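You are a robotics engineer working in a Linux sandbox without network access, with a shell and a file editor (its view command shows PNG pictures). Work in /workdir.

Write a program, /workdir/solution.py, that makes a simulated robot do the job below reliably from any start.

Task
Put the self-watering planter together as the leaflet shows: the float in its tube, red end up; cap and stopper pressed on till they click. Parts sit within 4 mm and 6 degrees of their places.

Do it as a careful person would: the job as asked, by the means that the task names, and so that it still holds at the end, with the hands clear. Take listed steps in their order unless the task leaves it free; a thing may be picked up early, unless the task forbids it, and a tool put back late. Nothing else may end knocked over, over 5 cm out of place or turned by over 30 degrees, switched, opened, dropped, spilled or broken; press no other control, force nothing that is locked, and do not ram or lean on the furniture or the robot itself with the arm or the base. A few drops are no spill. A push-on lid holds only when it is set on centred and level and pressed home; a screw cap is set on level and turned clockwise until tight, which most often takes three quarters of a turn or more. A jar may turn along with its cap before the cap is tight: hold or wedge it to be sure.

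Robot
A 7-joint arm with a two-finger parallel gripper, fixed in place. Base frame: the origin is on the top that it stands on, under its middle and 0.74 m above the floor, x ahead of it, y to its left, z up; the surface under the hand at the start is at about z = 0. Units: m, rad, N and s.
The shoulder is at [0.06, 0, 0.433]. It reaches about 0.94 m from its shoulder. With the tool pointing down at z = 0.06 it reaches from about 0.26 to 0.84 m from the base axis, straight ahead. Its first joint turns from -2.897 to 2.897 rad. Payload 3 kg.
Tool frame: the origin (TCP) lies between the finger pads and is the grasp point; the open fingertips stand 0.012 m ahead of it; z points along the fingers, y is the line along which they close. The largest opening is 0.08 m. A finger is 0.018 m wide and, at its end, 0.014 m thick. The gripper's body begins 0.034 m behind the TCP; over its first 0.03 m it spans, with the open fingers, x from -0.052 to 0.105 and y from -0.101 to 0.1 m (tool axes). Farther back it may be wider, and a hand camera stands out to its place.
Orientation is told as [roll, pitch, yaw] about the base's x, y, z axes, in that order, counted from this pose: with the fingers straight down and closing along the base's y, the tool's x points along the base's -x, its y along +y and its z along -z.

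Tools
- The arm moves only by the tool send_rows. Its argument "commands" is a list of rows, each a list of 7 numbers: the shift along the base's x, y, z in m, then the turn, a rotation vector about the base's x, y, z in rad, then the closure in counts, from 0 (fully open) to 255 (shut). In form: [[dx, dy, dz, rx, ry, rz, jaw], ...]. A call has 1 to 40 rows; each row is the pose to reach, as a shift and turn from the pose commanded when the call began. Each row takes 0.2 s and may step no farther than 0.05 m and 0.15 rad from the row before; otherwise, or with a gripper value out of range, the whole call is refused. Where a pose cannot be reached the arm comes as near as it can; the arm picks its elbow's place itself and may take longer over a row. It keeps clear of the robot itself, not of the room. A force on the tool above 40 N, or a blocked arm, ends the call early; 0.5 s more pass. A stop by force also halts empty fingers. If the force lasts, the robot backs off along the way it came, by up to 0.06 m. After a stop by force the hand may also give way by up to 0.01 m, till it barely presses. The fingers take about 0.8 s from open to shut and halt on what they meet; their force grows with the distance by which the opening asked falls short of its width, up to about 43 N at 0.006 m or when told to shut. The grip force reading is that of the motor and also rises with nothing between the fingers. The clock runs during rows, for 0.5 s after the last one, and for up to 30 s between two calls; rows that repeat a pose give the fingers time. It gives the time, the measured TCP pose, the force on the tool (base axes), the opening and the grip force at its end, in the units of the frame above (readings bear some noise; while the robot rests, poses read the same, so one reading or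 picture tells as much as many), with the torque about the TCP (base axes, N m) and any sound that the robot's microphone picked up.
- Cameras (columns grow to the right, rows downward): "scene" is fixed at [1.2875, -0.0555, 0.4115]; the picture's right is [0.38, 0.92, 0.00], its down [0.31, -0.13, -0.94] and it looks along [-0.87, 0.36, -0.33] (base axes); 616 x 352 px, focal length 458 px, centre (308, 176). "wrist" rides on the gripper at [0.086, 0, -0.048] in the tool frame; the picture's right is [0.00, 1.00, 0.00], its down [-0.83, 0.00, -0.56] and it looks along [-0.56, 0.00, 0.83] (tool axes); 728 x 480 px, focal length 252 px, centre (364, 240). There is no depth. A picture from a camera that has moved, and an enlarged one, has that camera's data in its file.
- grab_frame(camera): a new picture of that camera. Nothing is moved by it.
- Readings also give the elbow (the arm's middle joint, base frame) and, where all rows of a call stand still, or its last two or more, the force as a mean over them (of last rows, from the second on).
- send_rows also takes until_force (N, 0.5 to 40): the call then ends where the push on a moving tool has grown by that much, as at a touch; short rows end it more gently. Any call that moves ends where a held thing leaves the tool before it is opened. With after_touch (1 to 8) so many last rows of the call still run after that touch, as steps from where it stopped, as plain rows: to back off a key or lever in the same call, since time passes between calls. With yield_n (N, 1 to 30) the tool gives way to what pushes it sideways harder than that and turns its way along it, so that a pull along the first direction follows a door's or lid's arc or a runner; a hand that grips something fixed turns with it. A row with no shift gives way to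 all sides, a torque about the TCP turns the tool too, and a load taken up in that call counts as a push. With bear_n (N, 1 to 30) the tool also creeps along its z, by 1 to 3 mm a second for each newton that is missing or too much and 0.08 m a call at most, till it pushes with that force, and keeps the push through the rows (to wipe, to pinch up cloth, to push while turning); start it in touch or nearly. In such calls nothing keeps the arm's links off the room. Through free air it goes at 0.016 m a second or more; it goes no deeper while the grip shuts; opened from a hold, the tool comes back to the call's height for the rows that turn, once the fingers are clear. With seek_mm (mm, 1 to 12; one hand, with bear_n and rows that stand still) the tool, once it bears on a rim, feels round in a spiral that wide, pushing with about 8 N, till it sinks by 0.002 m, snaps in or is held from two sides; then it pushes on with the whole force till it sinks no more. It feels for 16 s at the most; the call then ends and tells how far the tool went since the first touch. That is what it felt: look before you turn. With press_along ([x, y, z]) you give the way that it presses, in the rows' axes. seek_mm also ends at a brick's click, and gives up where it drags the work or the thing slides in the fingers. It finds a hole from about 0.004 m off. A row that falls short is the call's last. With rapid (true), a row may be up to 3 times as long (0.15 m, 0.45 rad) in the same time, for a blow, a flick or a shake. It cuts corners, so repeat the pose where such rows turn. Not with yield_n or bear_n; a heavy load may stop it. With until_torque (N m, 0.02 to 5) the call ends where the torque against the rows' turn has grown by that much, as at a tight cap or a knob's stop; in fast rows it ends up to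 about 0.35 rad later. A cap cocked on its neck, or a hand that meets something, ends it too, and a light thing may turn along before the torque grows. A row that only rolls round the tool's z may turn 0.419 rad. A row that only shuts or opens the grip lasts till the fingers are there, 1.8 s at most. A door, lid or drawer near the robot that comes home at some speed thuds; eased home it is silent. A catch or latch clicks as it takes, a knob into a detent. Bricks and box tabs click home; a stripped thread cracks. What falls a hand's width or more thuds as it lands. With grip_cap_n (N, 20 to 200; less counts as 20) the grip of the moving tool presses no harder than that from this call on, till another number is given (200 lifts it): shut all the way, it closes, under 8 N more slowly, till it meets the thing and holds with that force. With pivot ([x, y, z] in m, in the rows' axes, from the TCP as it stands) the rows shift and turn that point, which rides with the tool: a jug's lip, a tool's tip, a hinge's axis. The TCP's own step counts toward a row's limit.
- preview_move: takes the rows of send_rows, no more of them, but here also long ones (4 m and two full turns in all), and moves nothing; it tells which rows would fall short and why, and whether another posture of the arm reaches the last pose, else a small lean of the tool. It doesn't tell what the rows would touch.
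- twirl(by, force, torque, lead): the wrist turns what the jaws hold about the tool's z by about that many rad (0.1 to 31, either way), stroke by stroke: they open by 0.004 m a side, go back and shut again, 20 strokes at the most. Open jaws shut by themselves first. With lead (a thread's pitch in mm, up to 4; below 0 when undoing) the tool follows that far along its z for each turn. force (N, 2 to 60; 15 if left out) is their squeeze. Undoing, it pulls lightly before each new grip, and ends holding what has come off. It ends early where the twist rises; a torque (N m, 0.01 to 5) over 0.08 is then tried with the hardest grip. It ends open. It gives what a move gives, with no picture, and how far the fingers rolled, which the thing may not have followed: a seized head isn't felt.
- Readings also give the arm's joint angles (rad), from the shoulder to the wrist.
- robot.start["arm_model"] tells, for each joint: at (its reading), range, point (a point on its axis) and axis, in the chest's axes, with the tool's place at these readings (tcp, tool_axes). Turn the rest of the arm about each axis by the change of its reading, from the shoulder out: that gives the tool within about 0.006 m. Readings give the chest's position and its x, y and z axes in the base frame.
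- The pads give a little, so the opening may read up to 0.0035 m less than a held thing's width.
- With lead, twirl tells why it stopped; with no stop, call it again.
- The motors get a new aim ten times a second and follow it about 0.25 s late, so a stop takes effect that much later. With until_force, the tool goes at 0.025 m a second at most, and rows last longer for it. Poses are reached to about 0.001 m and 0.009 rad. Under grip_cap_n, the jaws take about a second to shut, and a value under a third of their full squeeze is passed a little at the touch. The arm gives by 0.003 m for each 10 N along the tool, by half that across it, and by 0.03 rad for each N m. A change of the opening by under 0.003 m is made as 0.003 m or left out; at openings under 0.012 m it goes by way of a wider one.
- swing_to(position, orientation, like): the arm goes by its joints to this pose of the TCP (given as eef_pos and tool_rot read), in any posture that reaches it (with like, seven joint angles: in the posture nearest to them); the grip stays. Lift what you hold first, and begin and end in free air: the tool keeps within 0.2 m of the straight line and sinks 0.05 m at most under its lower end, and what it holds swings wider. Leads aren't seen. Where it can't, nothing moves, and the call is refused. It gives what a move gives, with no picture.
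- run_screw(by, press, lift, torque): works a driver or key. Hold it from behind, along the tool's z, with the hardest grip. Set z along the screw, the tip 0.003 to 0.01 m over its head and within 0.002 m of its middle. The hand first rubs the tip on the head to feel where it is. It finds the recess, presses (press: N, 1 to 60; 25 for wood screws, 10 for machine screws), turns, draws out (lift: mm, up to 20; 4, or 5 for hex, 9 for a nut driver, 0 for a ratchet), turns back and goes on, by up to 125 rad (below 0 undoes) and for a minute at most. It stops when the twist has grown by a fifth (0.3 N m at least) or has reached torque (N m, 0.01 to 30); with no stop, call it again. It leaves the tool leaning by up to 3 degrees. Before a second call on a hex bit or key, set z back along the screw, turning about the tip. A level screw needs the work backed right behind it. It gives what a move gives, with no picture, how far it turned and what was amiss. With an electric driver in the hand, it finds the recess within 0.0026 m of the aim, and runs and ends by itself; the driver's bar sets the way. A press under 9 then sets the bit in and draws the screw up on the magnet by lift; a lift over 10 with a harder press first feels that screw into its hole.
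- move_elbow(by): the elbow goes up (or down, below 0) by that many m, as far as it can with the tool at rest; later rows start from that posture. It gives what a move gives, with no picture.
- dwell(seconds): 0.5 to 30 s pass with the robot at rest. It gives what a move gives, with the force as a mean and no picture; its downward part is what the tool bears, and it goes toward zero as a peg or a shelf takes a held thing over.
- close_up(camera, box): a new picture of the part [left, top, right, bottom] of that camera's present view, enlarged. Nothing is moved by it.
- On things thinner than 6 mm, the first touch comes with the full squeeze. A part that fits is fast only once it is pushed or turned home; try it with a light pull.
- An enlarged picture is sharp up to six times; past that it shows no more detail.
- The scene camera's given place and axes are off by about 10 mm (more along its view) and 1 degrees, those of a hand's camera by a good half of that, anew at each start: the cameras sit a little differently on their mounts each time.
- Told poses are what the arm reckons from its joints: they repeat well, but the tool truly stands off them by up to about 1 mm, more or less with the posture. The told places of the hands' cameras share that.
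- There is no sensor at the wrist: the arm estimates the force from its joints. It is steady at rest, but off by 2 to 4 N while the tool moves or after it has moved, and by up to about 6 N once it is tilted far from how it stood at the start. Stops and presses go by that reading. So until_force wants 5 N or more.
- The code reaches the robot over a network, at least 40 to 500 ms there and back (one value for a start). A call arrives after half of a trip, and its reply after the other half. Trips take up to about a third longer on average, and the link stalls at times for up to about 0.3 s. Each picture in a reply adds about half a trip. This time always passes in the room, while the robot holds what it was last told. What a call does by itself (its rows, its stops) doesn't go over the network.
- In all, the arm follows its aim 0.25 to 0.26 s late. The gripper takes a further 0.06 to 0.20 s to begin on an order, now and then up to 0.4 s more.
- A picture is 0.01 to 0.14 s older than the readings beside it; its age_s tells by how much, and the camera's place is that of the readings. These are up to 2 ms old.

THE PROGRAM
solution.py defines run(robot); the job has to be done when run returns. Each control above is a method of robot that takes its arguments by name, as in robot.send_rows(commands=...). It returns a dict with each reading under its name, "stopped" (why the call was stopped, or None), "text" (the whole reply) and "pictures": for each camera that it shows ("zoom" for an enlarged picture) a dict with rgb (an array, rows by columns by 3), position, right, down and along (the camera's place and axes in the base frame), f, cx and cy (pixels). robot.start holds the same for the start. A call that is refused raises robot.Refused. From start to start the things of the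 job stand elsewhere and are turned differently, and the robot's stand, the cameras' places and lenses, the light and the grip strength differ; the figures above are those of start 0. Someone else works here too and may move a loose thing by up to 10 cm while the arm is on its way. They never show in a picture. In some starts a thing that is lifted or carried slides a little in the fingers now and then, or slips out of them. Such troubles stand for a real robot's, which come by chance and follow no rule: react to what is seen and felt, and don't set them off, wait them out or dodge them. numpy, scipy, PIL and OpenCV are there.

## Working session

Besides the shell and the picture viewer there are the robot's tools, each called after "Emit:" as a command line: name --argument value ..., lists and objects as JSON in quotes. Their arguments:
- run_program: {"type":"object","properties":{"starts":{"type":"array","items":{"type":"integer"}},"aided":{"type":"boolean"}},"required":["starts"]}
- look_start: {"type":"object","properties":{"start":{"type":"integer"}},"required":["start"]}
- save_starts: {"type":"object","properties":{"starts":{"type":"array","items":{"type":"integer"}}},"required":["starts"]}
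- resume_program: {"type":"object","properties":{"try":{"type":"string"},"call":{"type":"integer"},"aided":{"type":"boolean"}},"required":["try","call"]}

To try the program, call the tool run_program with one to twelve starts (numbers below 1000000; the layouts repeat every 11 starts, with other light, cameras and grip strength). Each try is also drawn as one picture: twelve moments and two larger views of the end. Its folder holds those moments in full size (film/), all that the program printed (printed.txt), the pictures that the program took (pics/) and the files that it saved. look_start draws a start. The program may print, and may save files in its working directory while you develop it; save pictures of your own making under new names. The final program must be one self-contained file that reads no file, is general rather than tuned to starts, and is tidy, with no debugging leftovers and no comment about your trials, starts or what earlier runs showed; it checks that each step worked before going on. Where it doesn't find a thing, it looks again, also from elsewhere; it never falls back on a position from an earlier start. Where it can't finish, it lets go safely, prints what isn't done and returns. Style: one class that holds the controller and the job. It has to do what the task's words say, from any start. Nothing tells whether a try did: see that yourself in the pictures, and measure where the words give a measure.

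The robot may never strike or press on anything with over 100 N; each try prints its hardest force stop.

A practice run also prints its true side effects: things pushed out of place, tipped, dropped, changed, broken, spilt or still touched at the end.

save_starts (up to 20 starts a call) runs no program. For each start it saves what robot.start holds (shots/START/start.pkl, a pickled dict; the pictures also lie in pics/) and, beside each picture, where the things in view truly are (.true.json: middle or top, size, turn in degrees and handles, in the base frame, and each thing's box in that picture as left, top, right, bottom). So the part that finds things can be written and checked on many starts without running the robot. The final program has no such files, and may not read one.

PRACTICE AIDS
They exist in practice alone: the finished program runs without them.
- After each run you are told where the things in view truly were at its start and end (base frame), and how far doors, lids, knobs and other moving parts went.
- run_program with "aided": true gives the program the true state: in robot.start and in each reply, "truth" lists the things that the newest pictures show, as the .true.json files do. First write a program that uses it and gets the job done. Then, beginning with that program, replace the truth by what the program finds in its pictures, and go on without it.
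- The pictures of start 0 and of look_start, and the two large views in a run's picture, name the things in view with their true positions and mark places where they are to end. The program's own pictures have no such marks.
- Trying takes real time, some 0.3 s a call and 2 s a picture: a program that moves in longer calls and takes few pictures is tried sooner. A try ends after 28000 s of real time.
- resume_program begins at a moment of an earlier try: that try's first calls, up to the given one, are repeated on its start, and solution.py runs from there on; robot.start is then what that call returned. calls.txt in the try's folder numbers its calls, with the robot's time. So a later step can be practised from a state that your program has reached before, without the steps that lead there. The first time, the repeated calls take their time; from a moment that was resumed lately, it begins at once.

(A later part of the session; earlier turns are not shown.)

```bash
cd /workdir; sed -n 481,960p src/d_job.py
```

```text
        shifts = np.vstack([np.zeros(3), ring(slack, 0, count=6 * bool(slack))])
        fits = [align([view], item.part, frame(shift) @ item.place, give) for shift in shifts]
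        quality = np.array([support(view, item.part, fit) for fit in fits])
        best = np.argmax(quality - 0.05 * shifts.any(1))
        return fits[best] if quality[best] > 0.6 * item.part.sure else None

    def refresh(self, view, wanted):
        """Measures the wanted thing, and follows the other loose things that were moved; False where it isn't shown."""
        shown = False
        for item in self.things:
            if item.carrier or item is self.held or item.part in (TROUGH, BOARD):
                continue
            if item.place is None:
                self.adopt(view, item, view.eye[:3, 3], 0.25)
            elif norm(item.place[:3, 3] - view.eye[:3, 3]) < 0.45 and outline(view, item.part, item.place).share > 0.4:
                place = None if item.missing else self.confirm(view, item, 0.005 * (item is wanted))
                if place is not None and item is wanted:
                    item.place, shown = place, True
                elif place is None and (item.missing or contrast(view, item.part, item.place)[0] < 0.1):
                    adopted = item.part is not TUBE and self.adopt(view, item, item.place[:3, 3], 0.13)
                    shown |= adopted and item is wanted
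        return shown

    def stations(self):
        """Points of the table to look at: along the line of work that the scene camera shows, then all in reach."""
        picture = self.robot.grab_frame(camera='scene')['pictures']['scene']
        view = make_view(picture, colour_cast(picture['rgb']), np.eye(4))
        troughs = detect(view, TROUGH, standing(TROUGH), SHOULDER, 0.8)
        trough = troughs[0][1] if troughs else upright(*self.pose[:2], 0, azimuth(self.pose) + np.pi / 2)
        boards = [found for side in (-0.3, 0.3)
                  for found in detect(view, BOARD, standing(BOARD), apply(trough, [side, 0, 0]), 0.12)]
        quality, board = max(boards, key=lambda found: found[0], default=(0, None))
        self.set_row(board if quality > BOARD.sure else trough, 0.02)
        along = self.row[:3, 0] * np.sign(self.row[:3, 0] @ (trough[:3, 3] - SHOULDER))
        yield from (trough[:3, 3] * [1, 1, 0] + side * along for side in (0, -0.3, 0.3))
        grid = [SHOULDER * [1, 1, 0] + turn(angle * UP)[:, 0] * radius
                for angle in np.arange(-2.2, 2.3, 0.55) for radius in (0.38, 0.65)]
        yield from sorted(grid, key=lambda point: norm(point - trough[:3, 3]))[:9]

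    def set_row(self, place, margin=0.0):
        place = upright(*place[:2, 3], 0, heading(place) + np.pi * (local(place, SHOULDER)[1] > 0))
        self.row = place @ frame((0, -margin, 0))

    def survey(self):
        """Finds all things and what stands around them, and calibrates the camera on the way."""
        self.grip(0.08)
        pairs, views, sides = [], [], [1.6, 3.1]
        for count, point in enumerate(self.stations(), 1):
            self.lowest = 0.3
            if self.hover_over(point, 0.42):
                first = self.look()
                aside = [shifted(self.pose, side * tool_frame(self.pose)[:3, 1]) for side in (0.04, -0.04)]
                self.follow([min(aside, key=lambda pose: self.strain(pose) + local(self.row, pose[:3])[1])])
                pairs.append((first, self.look()))
                views += pairs[-1]
                self.study(views, first)
            self.lowest = 0.0
            if count < 3:
                continue
            self.clutter = self.unexplained(pairs)
            for yaw in list(sides) if count == 3 or not self.board.missing else ():
                point = point if self.board.missing else self.board.place[:3, 3]
                if self.hover_over(point, 0.3, azimuth(point) + yaw):
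                    if not self.board.missing:
                        sides.remove(yaw)
                    views.append(self.look())
                    self.study(views, views[-1])
                    self.clutter = self.unexplained(pairs)
            if not any(item.missing for item in self.things):
                return

    def study(self, views, view):
        """Looks for the things still missing in a new view, and fits the camera's mount to all that is known."""
        for item in self.things:
            if item.missing and item.part not in (BOARD, TUBE):
                self.adopt(view, item, view.eye[:3, 3], 0.35)
        if self.board.missing and not self.float.missing and self.adopt(view, self.board, self.float.place[:3, 3], 0.15):
            self.board.place = min((self.board.place @ upright(0, 0, 0, flip) for flip in (0, np.pi)),
                                   key=lambda place: norm(apply(place, RACK[0]) - self.float.place[:3, 3]))
        if not self.board.missing:
            self.set_row(self.board.place)
            if self.tube.missing:
                self.tube.place = self.board.place @ frame(TUBE_SOCKET)
                self.tube.missing = self.confirm(view, self.tube) is None
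        known = [(item, [other for other in views if norm(other.eye[:3, 3] - item.place[:3, 3]) < 0.55] or [view])
                 for item in self.things if not item.missing]
        for item, near in known:
            if item.part not in (TROUGH, BOARD, DECK):
                level = self.ground(item.place[:3, 3])
                item.place = settled(near[-1], item.part, item.place, min(level, 0.009))
        sightings = [entry for entry in known if entry[0].part in (DECK, STOPPER, CAP, BASKET) or len(known) < 5]
        if sightings:
            self.mount = calibrate(sightings, self.mount)
        for other in views:
            other.eye = other.told @ self.mount
        for item, near in known:
            item.place = align(near, item.part, item.place, (0.01, 0.01, 0, 0, 0, 0.05 * bool(item.part.symmetry)), 0.008)

    def unexplained(self, pairs):
        """The raised points in pairs of views that belong to no known thing, each with a column down to the table."""
        points = np.vstack([np.zeros((0, 3))] + [raised_points(*pair) for pair in pairs])
        known = np.vstack([ROBOT_SKIN] + [apply(item.place, item.part.skin) for item in self.things if not item.missing])
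        points = points[cKDTree(known[:, :2]).query(points[:, :2])[0] > 0.04]
        columns = [points[points[:, 2] > drop] - drop * UP for drop in np.arange(0, 0.4, 0.025)]
        return np.unique(np.round(np.vstack(columns) / 0.012), axis=0) * 0.012

    def find(self, item):
        """Looks for a loose thing, however it lies: from above its last place, then from round about."""
        if item.place is None:
            self.survey()
            return not item.missing
        kind, last = item.part, apply(item.place, item.part.middle) * [1, 1, 0]
        rested = apply(item.place, kind.skin)[:, 2].min() < self.ground(last) + 0.005
        item.missing, self.lowest, finds, tried = True, 0.16, [], []
        self.grip(0.08)
        for shift in ((0, 0), (0, -0.16), (0.16, 0), (-0.16, 0), (0, 0.1), (0.24, -0.22), (-0.24, -0.22)):
            point = last + self.row[:3, :2] @ shift
            if not self.hover_over(point, 0.3):
                continue
            view = self.look_for(item)
            hints = [(quality, place, apply(place, kind.middle)) for rests in (standing(kind), *fallen(kind))
                     for quality, place in self.candidates(view, item, rests, point, 0.2)]
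            if rested and not tried:
                place = align([view], kind, item.place, (0.005, 0.005, 0, 0, 0, 0.1 * bool(kind.symmetry)), 0.006)
                hints += [(support(view, kind, place), place, apply(place, kind.middle))]
            hints = sorted((hint for hint in hints if hint[0] > 0.4 * kind.sure and all(norm(hint[2] - spot) > 0.02 for spot in tried)),
                           key=lambda hint: -hint[0])
            if hints:
                point = hints[0][2]
                places = [turned_like(place, item.place) if kind.holes else place
                          for _, place, middle in hints if norm(middle - point) < 0.05]
                finds.append(locate([view, *self.side_views(item, point)], kind, places, self.ground))
                tried.append(point)
                if finds[-1][0] > 0.85 * kind.sure:
                    break
        quality, place = max(finds, key=lambda find: find[0], default=(0, None))
        if quality > 0.6 * kind.sure:
            item.place, item.missing = place, False
        self.lowest = 0.0
        return not item.missing

    def look_for(self, item, around=None):
        """A picture in which no other thing passes for this one."""
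        others = [(other.part.seated if other.carrier else other.part, other.place) for other in self.things
                  if other is not item and not other.missing]
        return blinded(self.look(around), {colour for _, colour in item.part.solids} & COLOURS.keys(), others)

    def side_views(self, item, point):
        """Two near pictures of a point, from different sides."""
        around = point + CUBE * (0.035 + item.part.bounds[0, 1].max()) * [1, 1, 0.3]
        yaws = sorted(azimuth(point) + np.array([-0.2, 1.8]), key=lambda yaw: abs(yaw - self.pose[3]))
        return [self.look_for(item, around) for yaw in yaws if self.hover_over(point, 0.22, yaw, 0.0)]

    def find_planter(self):
        """Measures the trough from above, by its deck once that is in; it looks farther where it was moved."""
        base = self.deck if self.deck.carrier else self.trough
        looks = base.part.seated
        for range_, yaw in ((0.25, None), (0.34, heading(base.place)), (0.3, heading(base.place) + np.pi)):
            if not self.hover_over(np.r_[base.place[:2, 3], 0.07], range_, yaw, max(self.pose[4], 0) if self.held else 0.4):
                continue
            view = self.uncovered(self.look())
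            place = align([view], looks, base.place, (0.005, 0.005, 0, 0, 0, 0.03))
            found = [(support(view, looks, place), place)]
            if found[0][0] < 0.7:
                level = base.place[2, 3]
                found += [(quality, settled(view, looks, place, level)) for quality, place in
                          detect(view, looks, standing(looks), base.place[:3, 3], 0.14, lambda point: level)]
            quality, place = max(found, key=lambda entry: entry[0])
            if quality > 0.5:
                place = turned_like(place, base.place)
                if base is self.trough and not self.held and self.hover_over(place[:3, 3] + 0.07 * UP, 0.25, self.pose[3] + np.pi):
                    place = align([view, self.look()], looks, place, (0.005, 0.005, 0, 0, 0, 0.03))
                if not self.held or norm(place[:3, 3] - base.place[:3, 3]) > 0.004:
                    self.shift_assembly(self.trough, place @ np.linalg.inv(base.place) @ self.trough.place)
                return True
        return False

    def uncovered(self, view):
        """The view, knowing what the load and the things built into the deck hide of it."""
        covers = [(item.place, item.part.bounds) for item in self.things if item.carrier and item is not self.deck]
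        return screened(view, covers + ([(self.load_place(), self.held.part.bounds)] if self.held else []))

    def shift_assembly(self, base, place):
        """Puts a thing at a new place, along with all that is built into it."""
        change = place @ np.linalg.inv(base.place)
        for item in self.things:
            if item.carrier is base:
                self.shift_assembly(item, change @ item.place)
        base.place = place

    def sight_planter(self, view):
        """False where a view tells that the planter was moved; once the deck is in, its place is refined as well."""
        view = self.uncovered(view)
        if not self.deck.carrier:
            return outline(view, TROUGH, self.trough.place).share < 0.15 or contrast(view, TROUGH, self.trough.place)[0] > 0.12
        place = align([view], DECK.seated, self.deck.place, (0.004, 0.004, 0, 0, 0, 0.02))
        line = outline(view, DECK.seated, place)
        seen = len(line.points) > 20 and support(view, DECK.seated, place) > 0.35 * min(1, line.share / 0.6)
        if seen and self.pose[4] > -0.55:
            self.shift_assembly(self.deck, place)
        return seen or support(view, TROUGH, align([view], TROUGH, self.trough.place, (0.002, 0.002, 0, 0, 0, 0.01))) > 0.4

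    def sight_load(self, view):
        """Measures how the held thing lies: it may slide and swing between the pads, and turn about its own axis."""
        kind, tool, place = self.held.part, tool_frame(self.pose), self.load_place()
        forward = np.cross(tool[:3, 1], place[:3, 2])
        pivot = frame(tool[:3, 3], np.stack([forward, np.cross(place[:3, 2], forward), place[:3, 2]], 1))
        give = (0.001, 0.0004, 0.002, 0, 0.03, 0.03 * bool(kind.symmetry))
        fits = [align([view], kind, place, give, reach, pivot) for reach in (0.003, 0.012)]
        quality = [support(view, kind, fit) for fit in fits]
        self.grasp = np.linalg.inv(tool) @ fits[int(quality[1] > quality[0] + 0.08)]

    # ------------------------------------------------------------ handling

    def pick(self, item, plans):
        """Takes a thing, or drags it, by the first hold that plans gives for it; returns that hold, or None."""
        doubted = None
        for _ in range(7):
            if item.missing and not self.find(item):
                return None
            self.unwind()
            hold, planned = next(filter(None, plans(item)), None), item.place
            if hold is None:
                return None
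            self.grip(hold.opening)
            if not self.follow(hold.route):
                continue
            found_twice = doubted is not None and norm(doubted[:3, 3] - planned[:3, 3]) < 0.005
            if not self.refresh(self.look(), item) and not found_twice:
                item.missing, doubted = True, planned
                continue
            change = motion(item.part, planned, item.place)
            if hold.target is None:
                change = frame(apply(item.place, hold.spot) - apply(planned, hold.spot))
            hover, pose, *lift = (pose_of(change @ tool_frame(step), step[3])
                                  for step in (hold.hover, hold.pose, *hold.lift))
            room = self.approaches(pose, self.bodies(hold.opening), self.obstacles(near=pose))[0]
            if norm((pose - hold.pose) * POSE_SCALE) > 0.012 or room < 0.0005 or not self.follow([hover]):
                continue
            if self.descend(pose):
                if hold.target is None:
                    self.drag(item, lift, hold)
                    return hold
                if (found_twice or self.between_fingers(item)) and self.close_on(item, hold, pose):
                    self.move(lift, 0.012)
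                    return hold
            item.missing, doubted = True, planned
            self.let_go(hold.opening, hold.way)
        return None

    def drag(self, item, path, hold):
        """Takes a lying thing along with the fingertips, which are in or behind it."""
        self.move(path, 0.005, until_force=10)
        shifts = (self.pose - [hold.pose, *hold.lift])[:, :3] * [1, 1, 0]
        nearest = np.argmin(norm(shifts))
        item.place, item.missing = frame(shifts[nearest]) @ hold.trail[nearest], True
        self.let_go(hold.opening, hold.way)

    def descend(self, pose):
        self.creep(pose, 0.004, 7)
        return norm((self.pose - pose) * POSE_SCALE) < 0.004

    def between_fingers(self, item):
        view = self.look()
        place = align([view], item.part, item.place, (0.002, 0.002, 0, 0, 0, 0.02 * bool(item.part.symmetry)), 0.003)
        return norm(place[:3, 3] - item.place[:3, 3]) < 0.004 and (
            contrast(view, item.part, place)[0] > 0.08 or support(view, item.part, place) > 0.3)

    def close_on(self, item, hold, pose):
        """Shuts the fingers on a thing, near the pose of a hold; False where they didn't get it."""
        self.grip(0)
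        if abs(self.reading['finger_gap'] + 0.0015 - hold.width) > 0.005:
            return False
        self.held, self.width = item, hold.width
        self.grasp = frame(local(tool_frame(self.pose), pose[:3]) * [1, 0, 1]) @ hold.grasp
        item.place = tool_frame(pose) @ hold.grasp
        return True

    def twist(self, item, target):
        """Turns a seated thing on the spot, from above, till it stands as the leaflet shows; False where it can't."""
        angle, options = -askew(item.place, target), []
        obstacles = self.obstacles([item], item.place[:3, 3])
        for hold in self.holds(item):
            poses, bodies = spread([hold.pose, hold.pose + [0, 0, 0, angle, 0, 0]], 1, 0.1), self.bodies(hold.width)
            room = min(clearance(pose, bodies, obstacles, 0.012) for pose in poses)
            if abs(hold.pose[4:]).max() < 0.3 and room > 0.003 and self.strain(poses[-1]) < 1:
                options.append((hold.cost + 0.012 / room, hold, poses[-1]))
        for _, hold, end in sorted(options, key=lambda option: option[0])[:8]:
            route = self.route_to(hold.hover, [hold.pose, end])
            if route:
                self.grip(hold.opening)
                if self.follow(route) and self.descend(hold.pose) and self.close_on(item, hold, hold.pose):
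                    self.move([end], until_force=10)
                    item.place = upright(*item.place[:3, 3], heading(item.place) + self.pose[3] - hold.pose[3])
                self.let_go(hold.width + 0.007, hold.way)
                return True
        return False

    def insert(self, target):
        """Lowers the held thing into its seat and lets go of it there; False where it is still in the hand or lost."""
        item, carrier, sought, rounds = self.held, target.carrier, False, [7, len(FEELING_SPOTS)]
        for _ in range(6):
            release = self.bring_over(target)
            if not self.held or not rounds:
                return False
            if release is None:
                continue
            around = [apply(self.load_place(), corners(item.part.bounds))]
            around += [apply(self.trough.place, corners(TROUGH.bounds))] if carrier else []
            view = self.look(np.vstack(around))
            self.sight_load(view)
            if carrier and not self.sight_planter(view) and not sought:
                sought = True
                self.find_planter()
                continue
            places = [seat_place(target, release.spin + flip) for flip in (0, item.part.symmetry)]
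            place = max(places, key=lambda option: np.trace(option @ np.linalg.inv(self.load_place())))
            home = pose_of(place @ np.linalg.inv(self.grasp), self.pose[3])
            if norm((home - release.pose)[3:]) > 0.15:
                continue
            if self.lower(target, home, release.drop, FEELING_SPOTS[:rounds.pop(0) if carrier else 1]):
                item.place = frame((self.pose - home)[:3] * [1, 1, 0]) @ place
                self.let_go(release.opening, release.way)
                return True
            if self.held:
                self.move([np.r_[self.pose[:2], max(self.pose[2], release.hover[2]), self.pose[3:]]], 0.01)
        return False

    def bring_over(self, target):
        """Carries the held thing to just over its seat; returns the release that it is ready for."""
        releases = self.releases(self.held, self.grasp, self.width, target, self.pose[3])[:8] if self.held else []
        for release in releases:
            route = (self.route_to(release.hover, [release.pose], self.low_way(release.hover))
                     or self.route_to(release.hover, [release.pose]))
            if route:
                return release if self.follow(route) else None
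        return None

    def lower(self, target, home, drop, spots):
        """Feels for the seat at spots round the aim; True once the load is home, or as near as it is to be let go."""
        self.clicked = False
        for spot in spots:
            aim = shifted(home, spot)
            above = shifted(aim, (target.depth + 0.004) * UP)
            level = max(self.pose[2], above[2])
            way = [np.r_[self.pose[:2], level, self.pose[3:]], np.r_[above[:2], level, above[3:]], above]
            if not self.move(way, 0.01, until_force=15):
                return False
            self.creep(shifted(aim, (drop or -0.003) * UP), 0.0025, 6)
            short = self.pose[2] - home[2] - drop
            if not self.held or short < (0.003 if target.carrier and not target.clicks else 0.005):
                return bool(self.held) and (not target.clicks or self.press(home[2]))
        return False

    def press(self, level):
        """Pushes the load down ever harder till it clicks, then takes the force off."""
        for force in (12, 20, 30):
            if self.held and not self.clicked:
                self.move([np.r_[self.pose[:2], level - 0.002 - 0.0004 * force, self.pose[3:]]], 0.001, until_force=force)
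                if self.reading['wrist_force'][2] > 5:
                    self.send([shifted(self.pose, 0.0003 * self.reading['wrist_force'][2] * UP)])
        return bool(self.held) and self.clicked

    def let_go(self, opening, way):
        self.held = None
        self.grip(opening)
        self.move([shifted(self.pose, way * back) for back in (0.02, 0.065)], 0.012)

    def put_aside(self):
        """Frees the hand: on the bare table if it can, else by lowering its load till it touches."""
        item = self.held
        for target in self.free_seats(item) if item else ():
            if self.held and self.insert(target):
                item.missing = True
        if self.held:
            self.move([shifted(self.pose, -apply(self.load_place(), item.part.skin)[:, 2].min() * UP)], 0.005, until_force=6)
        if self.held:
            item.place, item.missing = self.load_place(), True
            self.let_go(self.width + 0.018, UP)

    def inspect(self, item, target):
        """Whether a thing is in its seat, as seen from where the hand is, or else from above."""
        looks, place = item.part.seated, seat_place(target)
        for attempt in range(3):
            if attempt and not self.hover_over(apply(place, item.part.bounds[0].sum(0) * UP), 0.17,
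                                               self.pose[3] + np.pi / 2 * (attempt - 1), 0.4 / attempt):
                continue
            view = self.look()
            spins = np.arange(12) * np.pi / 12 if item.part is SEEDLING else [0]
            start = max((item.place @ upright(0, 0, 0, spin) for spin in spins),
                        key=lambda spun: contrast(view, looks, spun)[0])
            fit = align([view], looks, start, (0.002, 0.002, 0.0005, 0, 0, 0.1 * bool(looks.symmetry)), 0.003)
            if support(view, looks, fit) > 0.35 and norm(fit[:3, 3] - place[:3, 3]) < 0.005:
                item.place = right_way([view], looks, fit) if looks.symmetry else item.place
                return item is not self.deck or abs(askew(item.place, target)) < 1
        if self.find(item) and norm(item.place[:3, 3] - place[:3, 3]) > 0.005:
            return False
        item.place, item.missing = place, False
        return True

    def make_room(self, item):
        """Puts aside a thing that keeps the hand from this one, or else pushes it into the open; False where it can't."""
        if item.missing:
            return False
        for other in self.hindrances(item):
            if self.pick(other, lambda it: self.plans(it, None)):
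                self.put_aside()
                return True
        return bool(self.pick(item, lambda it: [self.plan_shove(it)]))

    def build_in(self, target):
        """One step of the leaflet: returns the thing that sits in the seat after it, or None."""
        loose = [other for other in self.things if other.part is target.part and not other.carrier]
        item, failed, misses = None, [], 0
        for _ in range(14):
            item = item or min(loose, key=lambda other: (failed.count(other), other.missing or norm(other.place[:2, 3])))
            hold = self.pick(item, lambda it: self.plans(it, target))
            if hold is None:
                if all(other in [*failed, item] for other in loose) and not self.make_room(item) and item in failed:
                    break
                failed, item = [*failed, item], None
                continue
            if self.held and self.insert(hold.target):
                item.missing = hold.target is not target
                if not item.missing and self.inspect(item, target) and self.straighten(item, target):
                    item.carrier = target.carrier
                    return item
            misses += bool(self.held)
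            self.put_aside()
            if misses == 4:
                break
            if hold.target is target:
                self.find_planter()
        return None

    def straighten(self, item, target):
        """Gives a seated seedling the turn that the leaflet shows; False where it is out of its seat after that."""
        for _ in range(3):
            if item.part is not SEEDLING or abs(askew(item.place, target)) < 0.07 or not self.twist(item, target):
                break
            if not self.inspect(item, target):
                return False
        return True

    def assemble(self):
        """Takes the steps of the leaflet in their order, as far as they work; returns those that are left undone."""
        steps = [seat(DECK, self.trough, (0, 0, 0.058), 0.012),
                 seat(STOPPER, self.deck, (0, 0, 0.015), 0.009, clicks=True),
                 seat(TUBE, self.deck, (GAUGE_HOLE, 0, -0.0485), 0.0535),
                 seat(FLOAT, self.tube, (0, 0, 0.004), 0.1, (0.027, 0.045)),
                 seat(CAP, self.tube, (0, 0, 0.094), 0.01, clicks=True),
                 *(seat(BASKET, self.deck, (x, 0, -0.03), 0.035, (0, 0.003)) for x in BASKET_HOLES)]
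        while steps:
            item = self.build_in(steps[0])
            if item is None:
                break
            if abs(askew(item.place, steps.pop(0))) > 0.1:
                print(f'Not done: a {item.part.name} is in its place, but is turned askew.')
            if item.part is BASKET:
                item.place = self.deck.place @ frame(local(self.deck.place, item.place[:3, 3]))
                steps.append(seat(SEEDLING, item, (0, 0, 0.004), 0.042, (0, 0.0045)))
        return steps

    def run(self):
        self.survey()
        if self.trough.missing or not self.find_planter():
            print('Not done: the trough was not found, so nothing is assembled.')
            return
        if not self.board.missing and local(self.trough.place, self.board.place[:3, 3])[0] < 0:
            self.trough.place = self.trough.place @ upright(0, 0, 0, np.pi)
        for step in self.assemble()[:1]:
            print(f'Not done: the {step.part.name} is not in its place, nor is what follows it in the leaflet.')
        self.hover_over(self.trough.place[:3, 3], 0.36)


def run(robot):
    PlanterAssembler(robot).run()
```

```bash
cd /workdir; cat src/c_vision.py
```

```text
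# ---------------------------------------------------------------- vision

# How much a pixel looks like a colour, from its log(red/green), log(blue/green) and brightness.
COLOURS = {
    'teal': lambda r, b, v: ramp(r, -0.04, -0.2) * ramp(b, 0.33, 0.22) * ramp(b, -0.3, -0.18),
    'clay': lambda r, b, v: ramp(r + 0.35 * b, 0.05, 0.12) * ramp(r - b, 0.25, 0.5) * ramp(r, 0.85, 0.7),
    'wood': lambda r, b, v: ramp(r - b, 0.08, 0.2) * ramp(r, 0.3, 0.24) * ramp(r, -0.04, 0.02),
    'blue': lambda r, b, v: ramp(r, -0.2, -0.45) * ramp(b, 0.15, 0.3),
    'green': lambda r, b, v: ramp(r, -0.04, -0.16) * ramp(b, -0.1, -0.24),
    'red': lambda r, b, v: ramp(r, 0.5, 0.9),
    'pink': lambda r, b, v: ramp(r + b, 0.08, 0.25),
    'black': lambda r, b, v: ramp(v, 85, 45) * ramp(abs(r - b), 0.45, 0.2) * ramp(abs(r), 0.3, 0.15),
    'rubber': lambda r, b, v: ramp(v, 110, 70),
    'soil': lambda r, b, v: ramp(r + 0.35 * b, 0.09, 0.17) * ramp(r + b, -0.32, -0.16) * ramp(v, 115, 75),
    'neutral': lambda r, b, v: ramp(abs(r + 0.01), 0.06, 0.025) * ramp(abs(b - 0.025), 0.07, 0.035) * ramp(v, 60, 85),
    'smoke': lambda r, b, v: ramp(b - r, -0.2, 0.0) * ramp(b - r, 0.35, 0.22) * ramp(v, 45, 70),
}
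HAZE = np.array([119, 132, 137])


def colour_cast(rgb):
    """The gains that make the nearly grey pixels of a picture grey."""
    pixels = rgb[::4, ::4].reshape(-1, 3) + 1.0
    grey = pixels[(np.ptp(pixels, axis=1) < 0.22 * pixels.max(1)) & (pixels.min(1) > 70)]
    return 1 / np.median(grey / grey.mean(1, keepdims=True), axis=0)


def make_view(picture, gains, mount):
    """A picture with its camera; told is the camera's given frame, eye the corrected one."""
    axes = np.stack([picture['right'], picture['down'], picture['along']], 1)
    told = frame(picture['position'], Rotation.from_matrix(axes).as_matrix())
    exposure = np.clip(165 / np.percentile(picture['rgb'][::4, ::4].mean(-1), 85), 1, 2)
    height, width = picture['rgb'].shape[:2]
    return SimpleNamespace(rgb=(picture['rgb'] * gains * exposure).astype(np.float32), told=told, eye=told @ mount,
                           f=picture['f'], centre=np.array([picture['cx'], picture['cy']]) - 0.5, maps={},
                           grain=np.sqrt(max(1.0, picture['f'] / 252)), depth=np.full((height // 4, width // 4), 9.0))


def screened(view, bodies):
    """The view, knowing what the bodies (frame, boxes) hide from it."""
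    rows, columns = view.depth.shape
    directions = rays(view, np.stack(np.meshgrid(np.arange(columns), np.arange(rows)), -1) * 4 + 1.5)
    depth = np.full(view.depth.shape, 9.0)
    for place, boxes in bodies:
        start, along = local(place, view.eye[:3, 3]), directions @ place[:3, :3] + 1e-9
        for middle, half in boxes:
            a, b = (middle - half - start) / along, (middle + half - start) / along
            enter, leave = np.minimum(a, b).max(-1), np.maximum(a, b).min(-1)
            depth = np.minimum(depth, np.where((enter < leave) & (enter > 0), enter, 9.0))
    return SimpleNamespace(**{**vars(view), 'depth': np.minimum(view.depth, cv2.erode(depth, np.ones((3, 3))))})


def rays(view, pixels):
    slope = (pixels - view.centre) / view.f
    return np.concatenate([slope, np.ones_like(slope[..., :1])], -1) @ view.eye[:3, :3].T


def project(view, points):
    seen = local(view.eye, points)
    return view.centre + view.f * seen[..., :2] / np.maximum(seen[..., 2:], 0.005)


def in_sight(view, points):
    pixels, depth = project(view, points), local(view.eye, points)[..., 2]
    limit = np.array(view.rgb.shape[1::-1])
    cell = (np.clip(pixels, 0, limit - 1) // 4).astype(int)
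    inside = ((pixels > 5) & (pixels < limit - 6)).all(-1)
    return inside & (depth > 0.02) & (depth < view.depth[cell[..., 1], cell[..., 0]])


def sample(image, pixels):
    flat = pixels.reshape(-1, 2).astype(np.float32)
    padded = np.resize(flat, (len(flat) // 1024 + 1, 1024, 2))
    values = cv2.remap(image, padded, None, cv2.INTER_LINEAR, borderMode=cv2.BORDER_REPLICATE)
    return values.reshape(-1, *image.shape[2:])[:len(flat)].reshape(*pixels.shape[:-1], *image.shape[2:])


def likeness(view, colour):
    if not view.maps:
        smooth = view.maps['smooth'] = cv2.GaussianBlur(view.rgb, (0, 0), 0.6 * view.grain)
        log = np.log(smooth + 6)
        view.maps['tones'] = log[..., 0] - log[..., 1], log[..., 2] - log[..., 1], smooth.mean(-1)
    if colour not in view.maps:
        view.maps[colour] = COLOURS[colour](*view.maps['tones']).astype(np.float32)
    return view.maps[colour]


def veiled(inside, outside):
    """How much colours look like their neighbours seen through the clear tube."""
    seen, expected = (step - 0.7 * step.mean(-1, keepdims=True) for step in (inside - outside, 0.55 * (HAZE - outside)))
    return np.maximum(2 * (seen * expected).sum(-1) / (norm(seen) ** 2 + norm(expected) ** 2 + 10), 0)


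def blinded(view, colours, things):
    """The view, blind to these colours where they belong to the things, given as (looks, place)."""
    for looks, place in things:
        for solid, colour in looks.solids:
            if colour in colours:
                hull = cv2.convexHull(project(view, apply(place, solid)).round().astype(np.int32))
                cv2.polylines(cv2.fillConvexPoly(likeness(view, colour), hull, 0), [hull], True, 0, 3)
    return view


def polygon_sides(polygon):
    """Length and outward normal of each side."""
    sides = np.roll(polygon, -1, 0) - polygon
    lengths = norm(sides) + 1e-9
    normals = sides[:, ::-1] * [1, -1] / lengths[:, None]
    return lengths, normals * np.sign(((polygon - polygon.mean(0)) * normals).sum())


def within(polygon, pixels):
    return ((pixels[:, None] - polygon) * polygon_sides(polygon)[1]).sum(-1).max(1) < 0.5


def outline(view, looks, place, count=140):
    """A silhouette as far as it is in sight: its points, their outward normals in the picture and their colours."""
    loops = []
    for solid, colour in looks.solids:
        points = apply(place, solid)
        hull = cv2.convexHull(project(view, points).astype(np.float32), returnPoints=False)[:, 0]
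        loops.append((points[hull], colour, None))
    covers = [project(view, loop[0]) for loop in loops]
    for rims in looks.holes:
        for rim, other in (rims, rims[::-1]):
            loops.append((apply(place, rim), looks.colour, project(view, apply(place, other))))
    spacing = sum(polygon_sides(cover)[0].sum() for cover in covers) / count
    out = []
    for index, (loop, colour, opening) in enumerate(loops):
        lengths, normals = polygon_sides(project(view, loop))
        ends = np.cumsum(lengths)
        along = np.arange(spacing / 2, ends[-1], spacing)
        side = np.searchsorted(ends, along)
        share = ((ends[side] - along) / lengths[side])[:, None]
        points, normals = loop[side] * share + np.roll(loop, -1, 0)[side] * (1 - share), normals[side]
        pixels, keep = project(view, points), np.ones(len(side), bool)
        for other, cover in enumerate(covers):
            if other != (index if opening is None else 0) and loops[other][1] not in ('clear', 'glass'):
                keep &= ~within(cover, pixels)
        if opening is not None:
            keep, normals = keep & within(opening, pixels), -normals
        if looks.sunk and index == 0:
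            keep &= ((project(view, points + 0.007 * UP) - pixels) * normals).sum(1) > 0
        out.append((points[keep], normals[keep], np.full(keep.sum(), colour)))
    points, normals, colours = (np.concatenate(column) for column in zip(*out))
    seen = in_sight(view, points)
    return SimpleNamespace(points=points[seen], normals=normals[seen], colours=colours[seen],
                           share=seen.sum() / max(len(seen), 1))


def find_edges(view, line, reach):
    """How far (pixels) the picture's edge lies from each point of an outline, up to reach (m); nan where none shows."""
    pitch = view.grain / 2
    steps = int(max(reach * view.f / np.median(local(view.eye, line.points)[:, 2]) / pitch, 3)) + 6
    offsets = np.arange(-steps, steps + 1) * pitch
    pixels = project(view, line.points)[:, None] + offsets[:, None] * line.normals[:, None]
    sideways = 3 * pitch * line.normals[:, None, ::-1] * [1, -1]
    profile = sum(sample(view.rgb, pixels + k * sideways) for k in (-1, 0, 1)) / 3
    slope = norm(profile[:, 8:-4] - profile[:, 4:-8])
    change = np.ones_like(slope)
    for colour in set(line.colours) & COLOURS.keys():
        like = sample(likeness(view, colour), pixels[line.colours == colour])
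        change[line.colours == colour] = (like[:, :-12] + like[:, 2:-10] - like[:, 12:] - like[:, 10:-2]) / 2
    glass = line.colours == 'glass'
    change[glass] = veiled(profile[glass, :-12], profile[glass, 12:]) - 0.2
    offsets = offsets[6:-6]
    peak = np.zeros(slope.shape, bool)
    peak[:, 1:-1] = (slope[:, 1:-1] >= slope[:, :-2]) & (slope[:, 1:-1] > slope[:, 2:])
    merit = (peak & (change > 0.3) & (slope > 7)) * change * np.sqrt(slope) * (1 - 0.5 * abs(offsets) / offsets[-1])
    rows, best = np.arange(len(slope)), np.clip(merit.argmax(1), 1, len(offsets) - 2)
    before, at, after = (slope[rows, best + k] for k in (-1, 0, 1))
    fine = 0.5 * (before - after) / np.minimum(before - 2 * at + after, -1e-6)
    return np.where(merit.max(1) > 0, offsets[best] + pitch * fine, np.nan)


def support(view, looks, place):
    """The share of a silhouette that the picture bears out; it counts less where little of it is in sight."""
    line = outline(view, looks, place)
    own = line.colours != 'clear'
    if own.sum() < 12:
        return 0.0
    slack = max(view.grain, 0.001 * view.f / local(view.eye, place[:3, 3])[2])
    return np.mean(abs(find_edges(view, line, 0.0012)[own]) < slack) * min(1, line.share / 0.6)


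def edge_terms(view, looks, place, reach):
    """Misfits of an outline, the points they belong to, and how a shift of each point changes its misfit."""
    line = outline(view, looks, place)
    if len(line.points) < 10:
        return np.zeros(0), np.zeros((0, 3)), np.zeros((0, 3))
    misfit = find_edges(view, line, reach)
    found = np.isfinite(misfit)
    seen, normals = local(view.eye, line.points[found]), line.normals[found]
    gradient = np.c_[normals, -(normals * seen[:, :2]).sum(1) / seen[:, 2]] * view.f / seen[:, 2:]
    return misfit[found] / view.grain, line.points[found], gradient @ view.eye[:3, :3].T / view.grain


def motion_terms(points, gradient, pivot):
    gradient = gradient @ pivot[:3, :3]
    return np.c_[gradient, np.cross(local(pivot, points), gradient)]


def nudged(place, pivot, step):
    return pivot @ frame(step[:3], turn(step[3:])) @ np.linalg.inv(pivot) @ place


def robust_step(terms, misfit, give, moved, scale):
    """One reweighted least-squares step; give is how far each unknown is expected to stray from where it began."""
    terms, step = terms * give, np.zeros(len(give))
    for _ in range(5):
        weighted = terms.T / (1 + ((misfit - terms @ step) / scale) ** 2)
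        step = np.linalg.solve(weighted @ terms + np.eye(len(give)), weighted @ misfit - moved / (give + 1e-12))
    return step * give


def align(views, looks, place, give, reach=0.004, pivot=None):
    """Moves a silhouette onto the edges in the views, by shifts and turns in the pivot's frame."""
    pivot = upright(*apply(place, looks.middle)) if pivot is None else pivot
    if looks.name != 'seedling':
        return pulled(views, looks, place, give, reach, pivot)
    fits = (pulled(views, looks, place @ upright(0, 0, 0, flip), give, reach, pivot) for flip in (0, np.pi))
    return max(fits, key=lambda fit: sum(support(view, looks, fit) for view in views))


def pulled(views, looks, place, give, reach, pivot):
    give, moved = np.array(give, float), np.zeros(6)
    for share in (1, 0.7, 0.4, 0.2, 0.1):
        terms = [edge_terms(view, looks, place, reach * share) for view in views]
        misfit, points, gradient = map(np.concatenate, zip(*terms))
        if len(misfit) > 10:
            step = robust_step(motion_terms(points, gradient, pivot), misfit, give, moved,
                               max(0.4, np.median(abs(misfit))))
            place, moved = nudged(place, pivot, step), moved + step
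    return place


def contrast(view, looks, place, shifts=np.zeros((1, 3)), colours=None):
    """How much more a silhouette has its colours inside than outside, for each shift of it."""
    line = outline(view, looks, place, 60)
    margin = 0.8 * search_step(looks) * line.normals @ view.eye[:3, :2].T
    total, seen = np.zeros(len(shifts)), np.zeros(len(shifts))
    for colour in set(line.colours) & (colours or COLOURS.keys()):
        like, own = likeness(view, colour), line.colours == colour
        points = shifts[:, None] + line.points[own]
        step = sample(like, project(view, points - margin[own])) - sample(like, project(view, points + margin[own]))
        visible = in_sight(view, points)
        total, seen = total + (step * visible).sum(1), seen + visible.sum(1)
    return total / np.maximum(seen, max(12, 0.6 * (line.colours == looks.colour).sum() / max(line.share, 0.01)))


def search_step(looks):
    return np.clip(np.sort(looks.size)[1] / 10, 0.002, 0.008)


def colour_scores(view, looks, rest, grid):
    """How well a part that lies so suits the picture's colours at each point of a grid."""
    inner = (0.8 * looks.solids[0][0] + 0.2 * looks.core)[::len(looks.solids[0][0]) // 12 + 1]
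    filled = sample(likeness(view, looks.colour), project(view, grid[:, None] + apply(rest, inner))).mean(1)
    cells, scores = np.argsort(-filled)[:min((filled > 0.4).sum(), 5000)], np.zeros(len(grid))
    tiles = np.unique(grid[cells] // max(0.08, looks.size[0]), axis=0, return_inverse=True)[1].ravel()
    for tile in np.unique(tiles):
        group = grid[cells[tiles == tile]]
        scores[cells[tiles == tile]] = contrast(view, looks, frame(group.mean(0)) @ rest, group - group.mean(0), {looks.colour})
    return scores


def glass_scores(view, looks, rest, grid):
    return glass_fill([view], looks, grid + apply(rest, looks.core), Rotation.from_matrix([rest[:3, :3]] * len(grid))) - 0.2


def matches(view, looks, rests, near, radius):
    """The few places whose silhouettes suit the picture best; rests are the ways to lie at x = y = 0."""
    score, step = (glass_scores, 0.004) if looks.colour == 'glass' else (colour_scores, search_step(looks))
    line = np.arange(-radius, radius + step, step)
    grid = np.stack(np.meshgrid(near[0] + line, near[1] + line, [0.0]), -1).reshape(-1, 3)
    grid = grid[(abs(project(view, grid + rests[0][2, 3] * UP) - view.centre) < 1.3 * view.centre).all(1)]
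    scores, best = np.array([score(view, looks, rest, grid) for rest in rests if len(grid)]), []
    while len(best) < 5 and scores.max(initial=0) > 0.25:
        index, cell = np.unravel_index(scores.argmax(), scores.shape)
        best.append(frame(grid[cell]) @ rests[index])
        for row, rest in zip(scores, rests):
            row[norm(grid + apply(rest, looks.core) - apply(best[-1], looks.core)) < 6 * step] = 0
    return best


def settled(view, looks, place, level):
    """A place moved along the line of sight till its origin is at that level."""
    ray = apply(place, looks.core) - view.eye[:3, 3]
    return frame(ray * (level - place[2, 3]) / ray[2]) @ place


def right_way(views, looks, place):
    """The place, turned end for end or upside down where the part's holes or its mouth tell so."""
    if looks.holes:
        turned = place @ upright(0, 0, 0, np.pi)
        gain = max(contrast(view, looks, turned)[0] for view in views) - max(contrast(view, looks, place)[0] for view in views)
        return turned if gain > 0.015 else place
    if looks is CAP:
        flipped = place @ frame(2 * looks.middle, turn([0, np.pi, 0]))
        facing, averted = sorted((place, flipped), key=lambda option: local(option, views[-1].eye[:3, 3])[2])
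        return facing if support(views[-1], CAP_MOUTH, facing) > 0.5 else averted
    return place


def detect(view, looks, rests, near, radius, ground=lambda point: 0.0):
    """(support, place) of whatever resembles a part, the best first; ground gives the level under a point."""
    found = []
    for place in matches(view, looks, [frame(ground(near) * UP) @ rest for rest in rests], near, radius):
        place = settled(view, looks, place, place[2, 3] + ground(place[:3, 3]) - ground(near))
        if looks.symmetry and looks.size[0] < 1.2 * looks.size[1]:
            place = max((place @ upright(0, 0, 0, spin) for spin in np.arange(12) * np.pi / 12),
                        key=lambda spun: contrast(view, looks, spun)[0])
        give = (0.01, 0.01, 0.008 * (looks.size[0] > 0.1), 0, 0, 0.2 if looks.symmetry or tilt(place) > 0.5 else 0)
        place = align([view], looks, place, give, max(0.004, 0.04 * looks.size[0]))
        if looks.holes:
            place = align([view], looks, right_way([view], looks, place), give)
        found.append((support(view, looks, place), place))
    return sorted(found, key=lambda entry: -entry[0])


def fill(views, looks, middles, turns):
    """How well a part fills its colours in the views, for many places of its first solid's middle and many turns."""
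    total, core = 0, looks.core
    for index, (solid, colour) in enumerate(looks.solids):
        if colour in COLOURS:
            skin = solid[::len(solid) // 24 | 1] - solid.mean(0)
            outward = skin / np.maximum(np.ptp(solid, axis=0), 0.01)
            outward *= search_step(looks) / norm(outward)[:, None]
            points = np.vstack([0.5 * skin, skin - 0.7 * outward, skin + 1.5 * outward]) + solid.mean(0) - core
            points = middles[:, None] + points @ turns.as_matrix().transpose(0, 2, 1)
            weights = np.repeat([0.4, 1, -0.7], len(skin)) / len(skin) * (0.4 if index else 1)
            for view in views:
                total += np.where(in_sight(view, points), sample(likeness(view, colour), project(view, points)), 0.4) @ weights
    return total


def glass_fill(views, looks, middles, turns):
    """The same for the clear tube: by the veil inside its outline, and by its opaque collar."""
    axes, total = turns.apply(UP), 0
    radius, length = looks.size[1:] / 2
    angles = np.r_[np.tile([1.57, -1.57], 8), -0.6, 0, 0.6, 2.54, 3.14, 3.74][:, None]
    stations = np.r_[np.repeat([-0.85, -0.65, -0.45, -0.2, 0.3, 0.48, 0.66, 0.85], 2), 1, 1, 1, -1, -1, -1][:, None]
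    for view in views:
        sight = unit(middles - view.eye[:3, 3])
        side = unit(np.cross(axes, sight))
        along, front = np.cross(sight, side), np.cross(axes, side)
        outward = np.cos(angles) * along[:, None] + np.sin(angles) * side[:, None]
        radial = unit(outward - (outward * axes[:, None]).sum(-1, keepdims=True) * axes[:, None])
        rim = middles[:, None] + length * stations * axes[:, None] + radius * radial
        inside, outside = (sample(likeness(view, 'smooth'), project(view, rim + step * outward)) for step in (-0.003, 0.002))
        total += np.where(in_sight(view, rim), veiled(inside, outside), 0.25).mean(1)
        band = np.cos(angles[-6:-3] * 1.7) * front[:, None] + np.sin(angles[-6:-3] * 1.7) * side[:, None]
        for level, reach, weight in ((0.004, 0.015, 0.3), (-0.004, radius, -0.1), (0.012, radius, -0.1)):
            points = (middles + level * axes)[:, None] + reach * band
            total += weight * sample(likeness(view, 'neutral'), project(view, points)).mean(1)
    return total


def snug(views, looks, hints):
    """The place in which a part best fills its colours, at any level and attitude near the hints' lines of sight."""
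    rng, eye, starts = np.random.default_rng(0), views[0].eye[:3, 3], np.resize(hints, (12000, 4, 4))
    sights = starts[:, :3, :3] @ looks.core + starts[:, :3, 3] - eye
    middles = eye + sights * (rng.uniform(0.003, 0.12, (len(starts), 1)) - eye[2]) / sights[:, 2:]
    turns = Rotation.from_matrix(starts[:, :3, :3])
    for kept in np.geomspace(600, 50, 14).astype(int):
        count = len(middles)
        sizes = 10 ** rng.uniform(-1.5, 0, (2, count, 1)) * (np.arange(count) > kept)[:, None]
        middles = middles + sizes[0] * rng.normal(0, 4 * search_step(looks), (count, 3))
        turns = Rotation.from_rotvec(sizes[1] * rng.normal(0, 0.4 if looks.holes else 2, (count, 3))) * turns
        scores = (glass_fill if looks.colour == 'glass' else fill)(views, looks, middles, turns)
        best = np.resize(np.argsort(-scores)[:kept], 2500)
        middles, turns = middles[best], turns[best]
    return frame(middles[0], turns[0].as_matrix()) @ frame(-looks.core)


def locate(views, looks, hints, ground):
    """(support, place) of a find that is fitted to several views: resting as a hint has it, or else freely.

    A place counts less where the part is upside down, or hasn't the ground right under it.
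    """
    points, core = np.vstack([solid for solid, _ in looks.solids]), frame(looks.core)

    def quality(place):
        aloft = abs(apply(place, points)[:, 2].min() - ground(apply(place, looks.core)))
        doubt = 0.15 * ramp(aloft, 0.002, 0.007) + max(0, -place[2, 2]) * (0.2 if looks.middle[2] > 0.03 else 0.03)
        return np.mean([support(view, looks, place) for view in views]) - doubt

    fits = [align(views, looks, place, (0.005, 0.005, 0, 0, 0, 0.1 * (looks.symmetry or tilt(place) > 0.5)), 0.006)
            for place in hints]
    rated, free = [(quality(place), place) for place in fits], snug(views, looks, hints)
    for flip in (0,) if looks.holes else (0, np.pi):
        start = free @ core @ frame(axes=turn([0, flip, 0])) @ np.linalg.inv(core)
        place = align(views, looks, start, (0.004, 0.004, 0.004, 0.1, 0.1, 0.1), 1.5 * search_step(looks))
        rated.append((quality(place) - 0.06, place))
    place = max(rated, key=lambda entry: entry[0])[1]
    return np.mean([support(view, looks, place) for view in views]), right_way(views, looks, place)


def pad_terms(view, reach):
    """The misfits of the open pads' tips and outer edges, and how a motion of the camera changes them."""
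    bare = SimpleNamespace(**{**vars(view), 'depth': view.depth + 9})
    misfit, points, gradient = edge_terms(bare, OPEN_PADS, view.tool, reach)
    crisp = (abs(local(view.tool, points)) > PAD_CORNER - [-1, 1e-5, 1e-5]).any(1)
    return misfit[crisp], -motion_terms(points, gradient, view.eye)[crisp]


def calibrate(sightings, mount):
    """Fits the camera's mount to the open fingers and to things, with their places; sightings are (thing, its views)."""
    give = np.concatenate([[0.005] * 3, [0.01] * 3] + [
        [0.01, 0.01, 0.0001, 0, 0, 0.05 if thing.part.symmetry else 0] for thing, _ in sightings])
    moved = np.zeros(len(give))
    for reach in (0.012, 0.008, 0.005, 0.003, 0.002, 0.001, 0.001):
        terms, misfits = [], []
        for index, (thing, views) in enumerate(sightings, 1):
            for view in views:
                view.eye = view.told @ mount
                misfit, points, gradient = edge_terms(view, thing.part, thing.place, reach)
                rows = np.zeros((len(misfit), len(give)))
                rows[:, :6] = -motion_terms(points, gradient, view.eye)
                rows[:, 6 * index:6 * index + 6] = motion_terms(points, gradient, thing.place)
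                terms.append(rows)
                misfits.append(misfit)
        for misfit, rows in (pad_terms(view, reach) for view in sightings[0][1]):
            terms.append(np.pad(rows, ((0, 0), (0, len(give) - 6))))
            misfits.append(misfit)
        misfit = np.concatenate(misfits)
        step = robust_step(np.vstack(terms), misfit, give, moved, max(0.5, 1.5 * np.median(abs(misfit))))
        moved += step
        mount = mount @ frame(step[:3], turn(step[3:6]))
        for (thing, _), own in zip(sightings, step[6:].reshape(-1, 6)):
            thing.place = nudged(thing.place, thing.place, own)
    return mount


def raised_points(first, second):
    """Points of textured things that stand above the table, from two views side by side."""
    greys = [np.clip(view.rgb.mean(-1), 0, 255).astype(np.uint8) for view in (first, second)]
    clear = [cv2.resize((view.depth > 8).astype(np.uint8), greys[0].shape[::-1]) for view in (first, second)]
    sift = cv2.SIFT_create(contrastThreshold=0.015, edgeThreshold=15)
    (spots_a, marks_a), (spots_b, marks_b) = map(sift.detectAndCompute, greys, clear)
    if min(len(spots_a), len(spots_b)) < 2 or norm(second.eye[:3, 3] - first.eye[:3, 3]) < 0.03:
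        return np.zeros((0, 3))
    pairs = [a for a, b in cv2.BFMatcher().knnMatch(marks_a, marks_b, k=2) if a.distance < 0.75 * b.distance]
    ray_a = rays(first, np.reshape([spots_a[pair.queryIdx].pt for pair in pairs], (-1, 2)))
    ray_b = rays(second, np.reshape([spots_b[pair.trainIdx].pt for pair in pairs], (-1, 2)))
    base, across = second.eye[:3, 3] - first.eye[:3, 3], np.cross(ray_a, ray_b)
    depth = (np.cross(base, ray_b) * across).sum(1) / (norm(across) ** 2 + 1e-12)
    miss = abs(across @ base) / (norm(across) + 1e-12)
    points = first.eye[:3, 3] + depth[:, None] * ray_a
    points = points[(depth > 0.1) & (depth < 0.7) & (miss < 0.006 * depth) & (points[:, 2] > 0.02)]
    return points[cKDTree(points).query_ball_point(points, 0.03, return_length=True) > 3]
```

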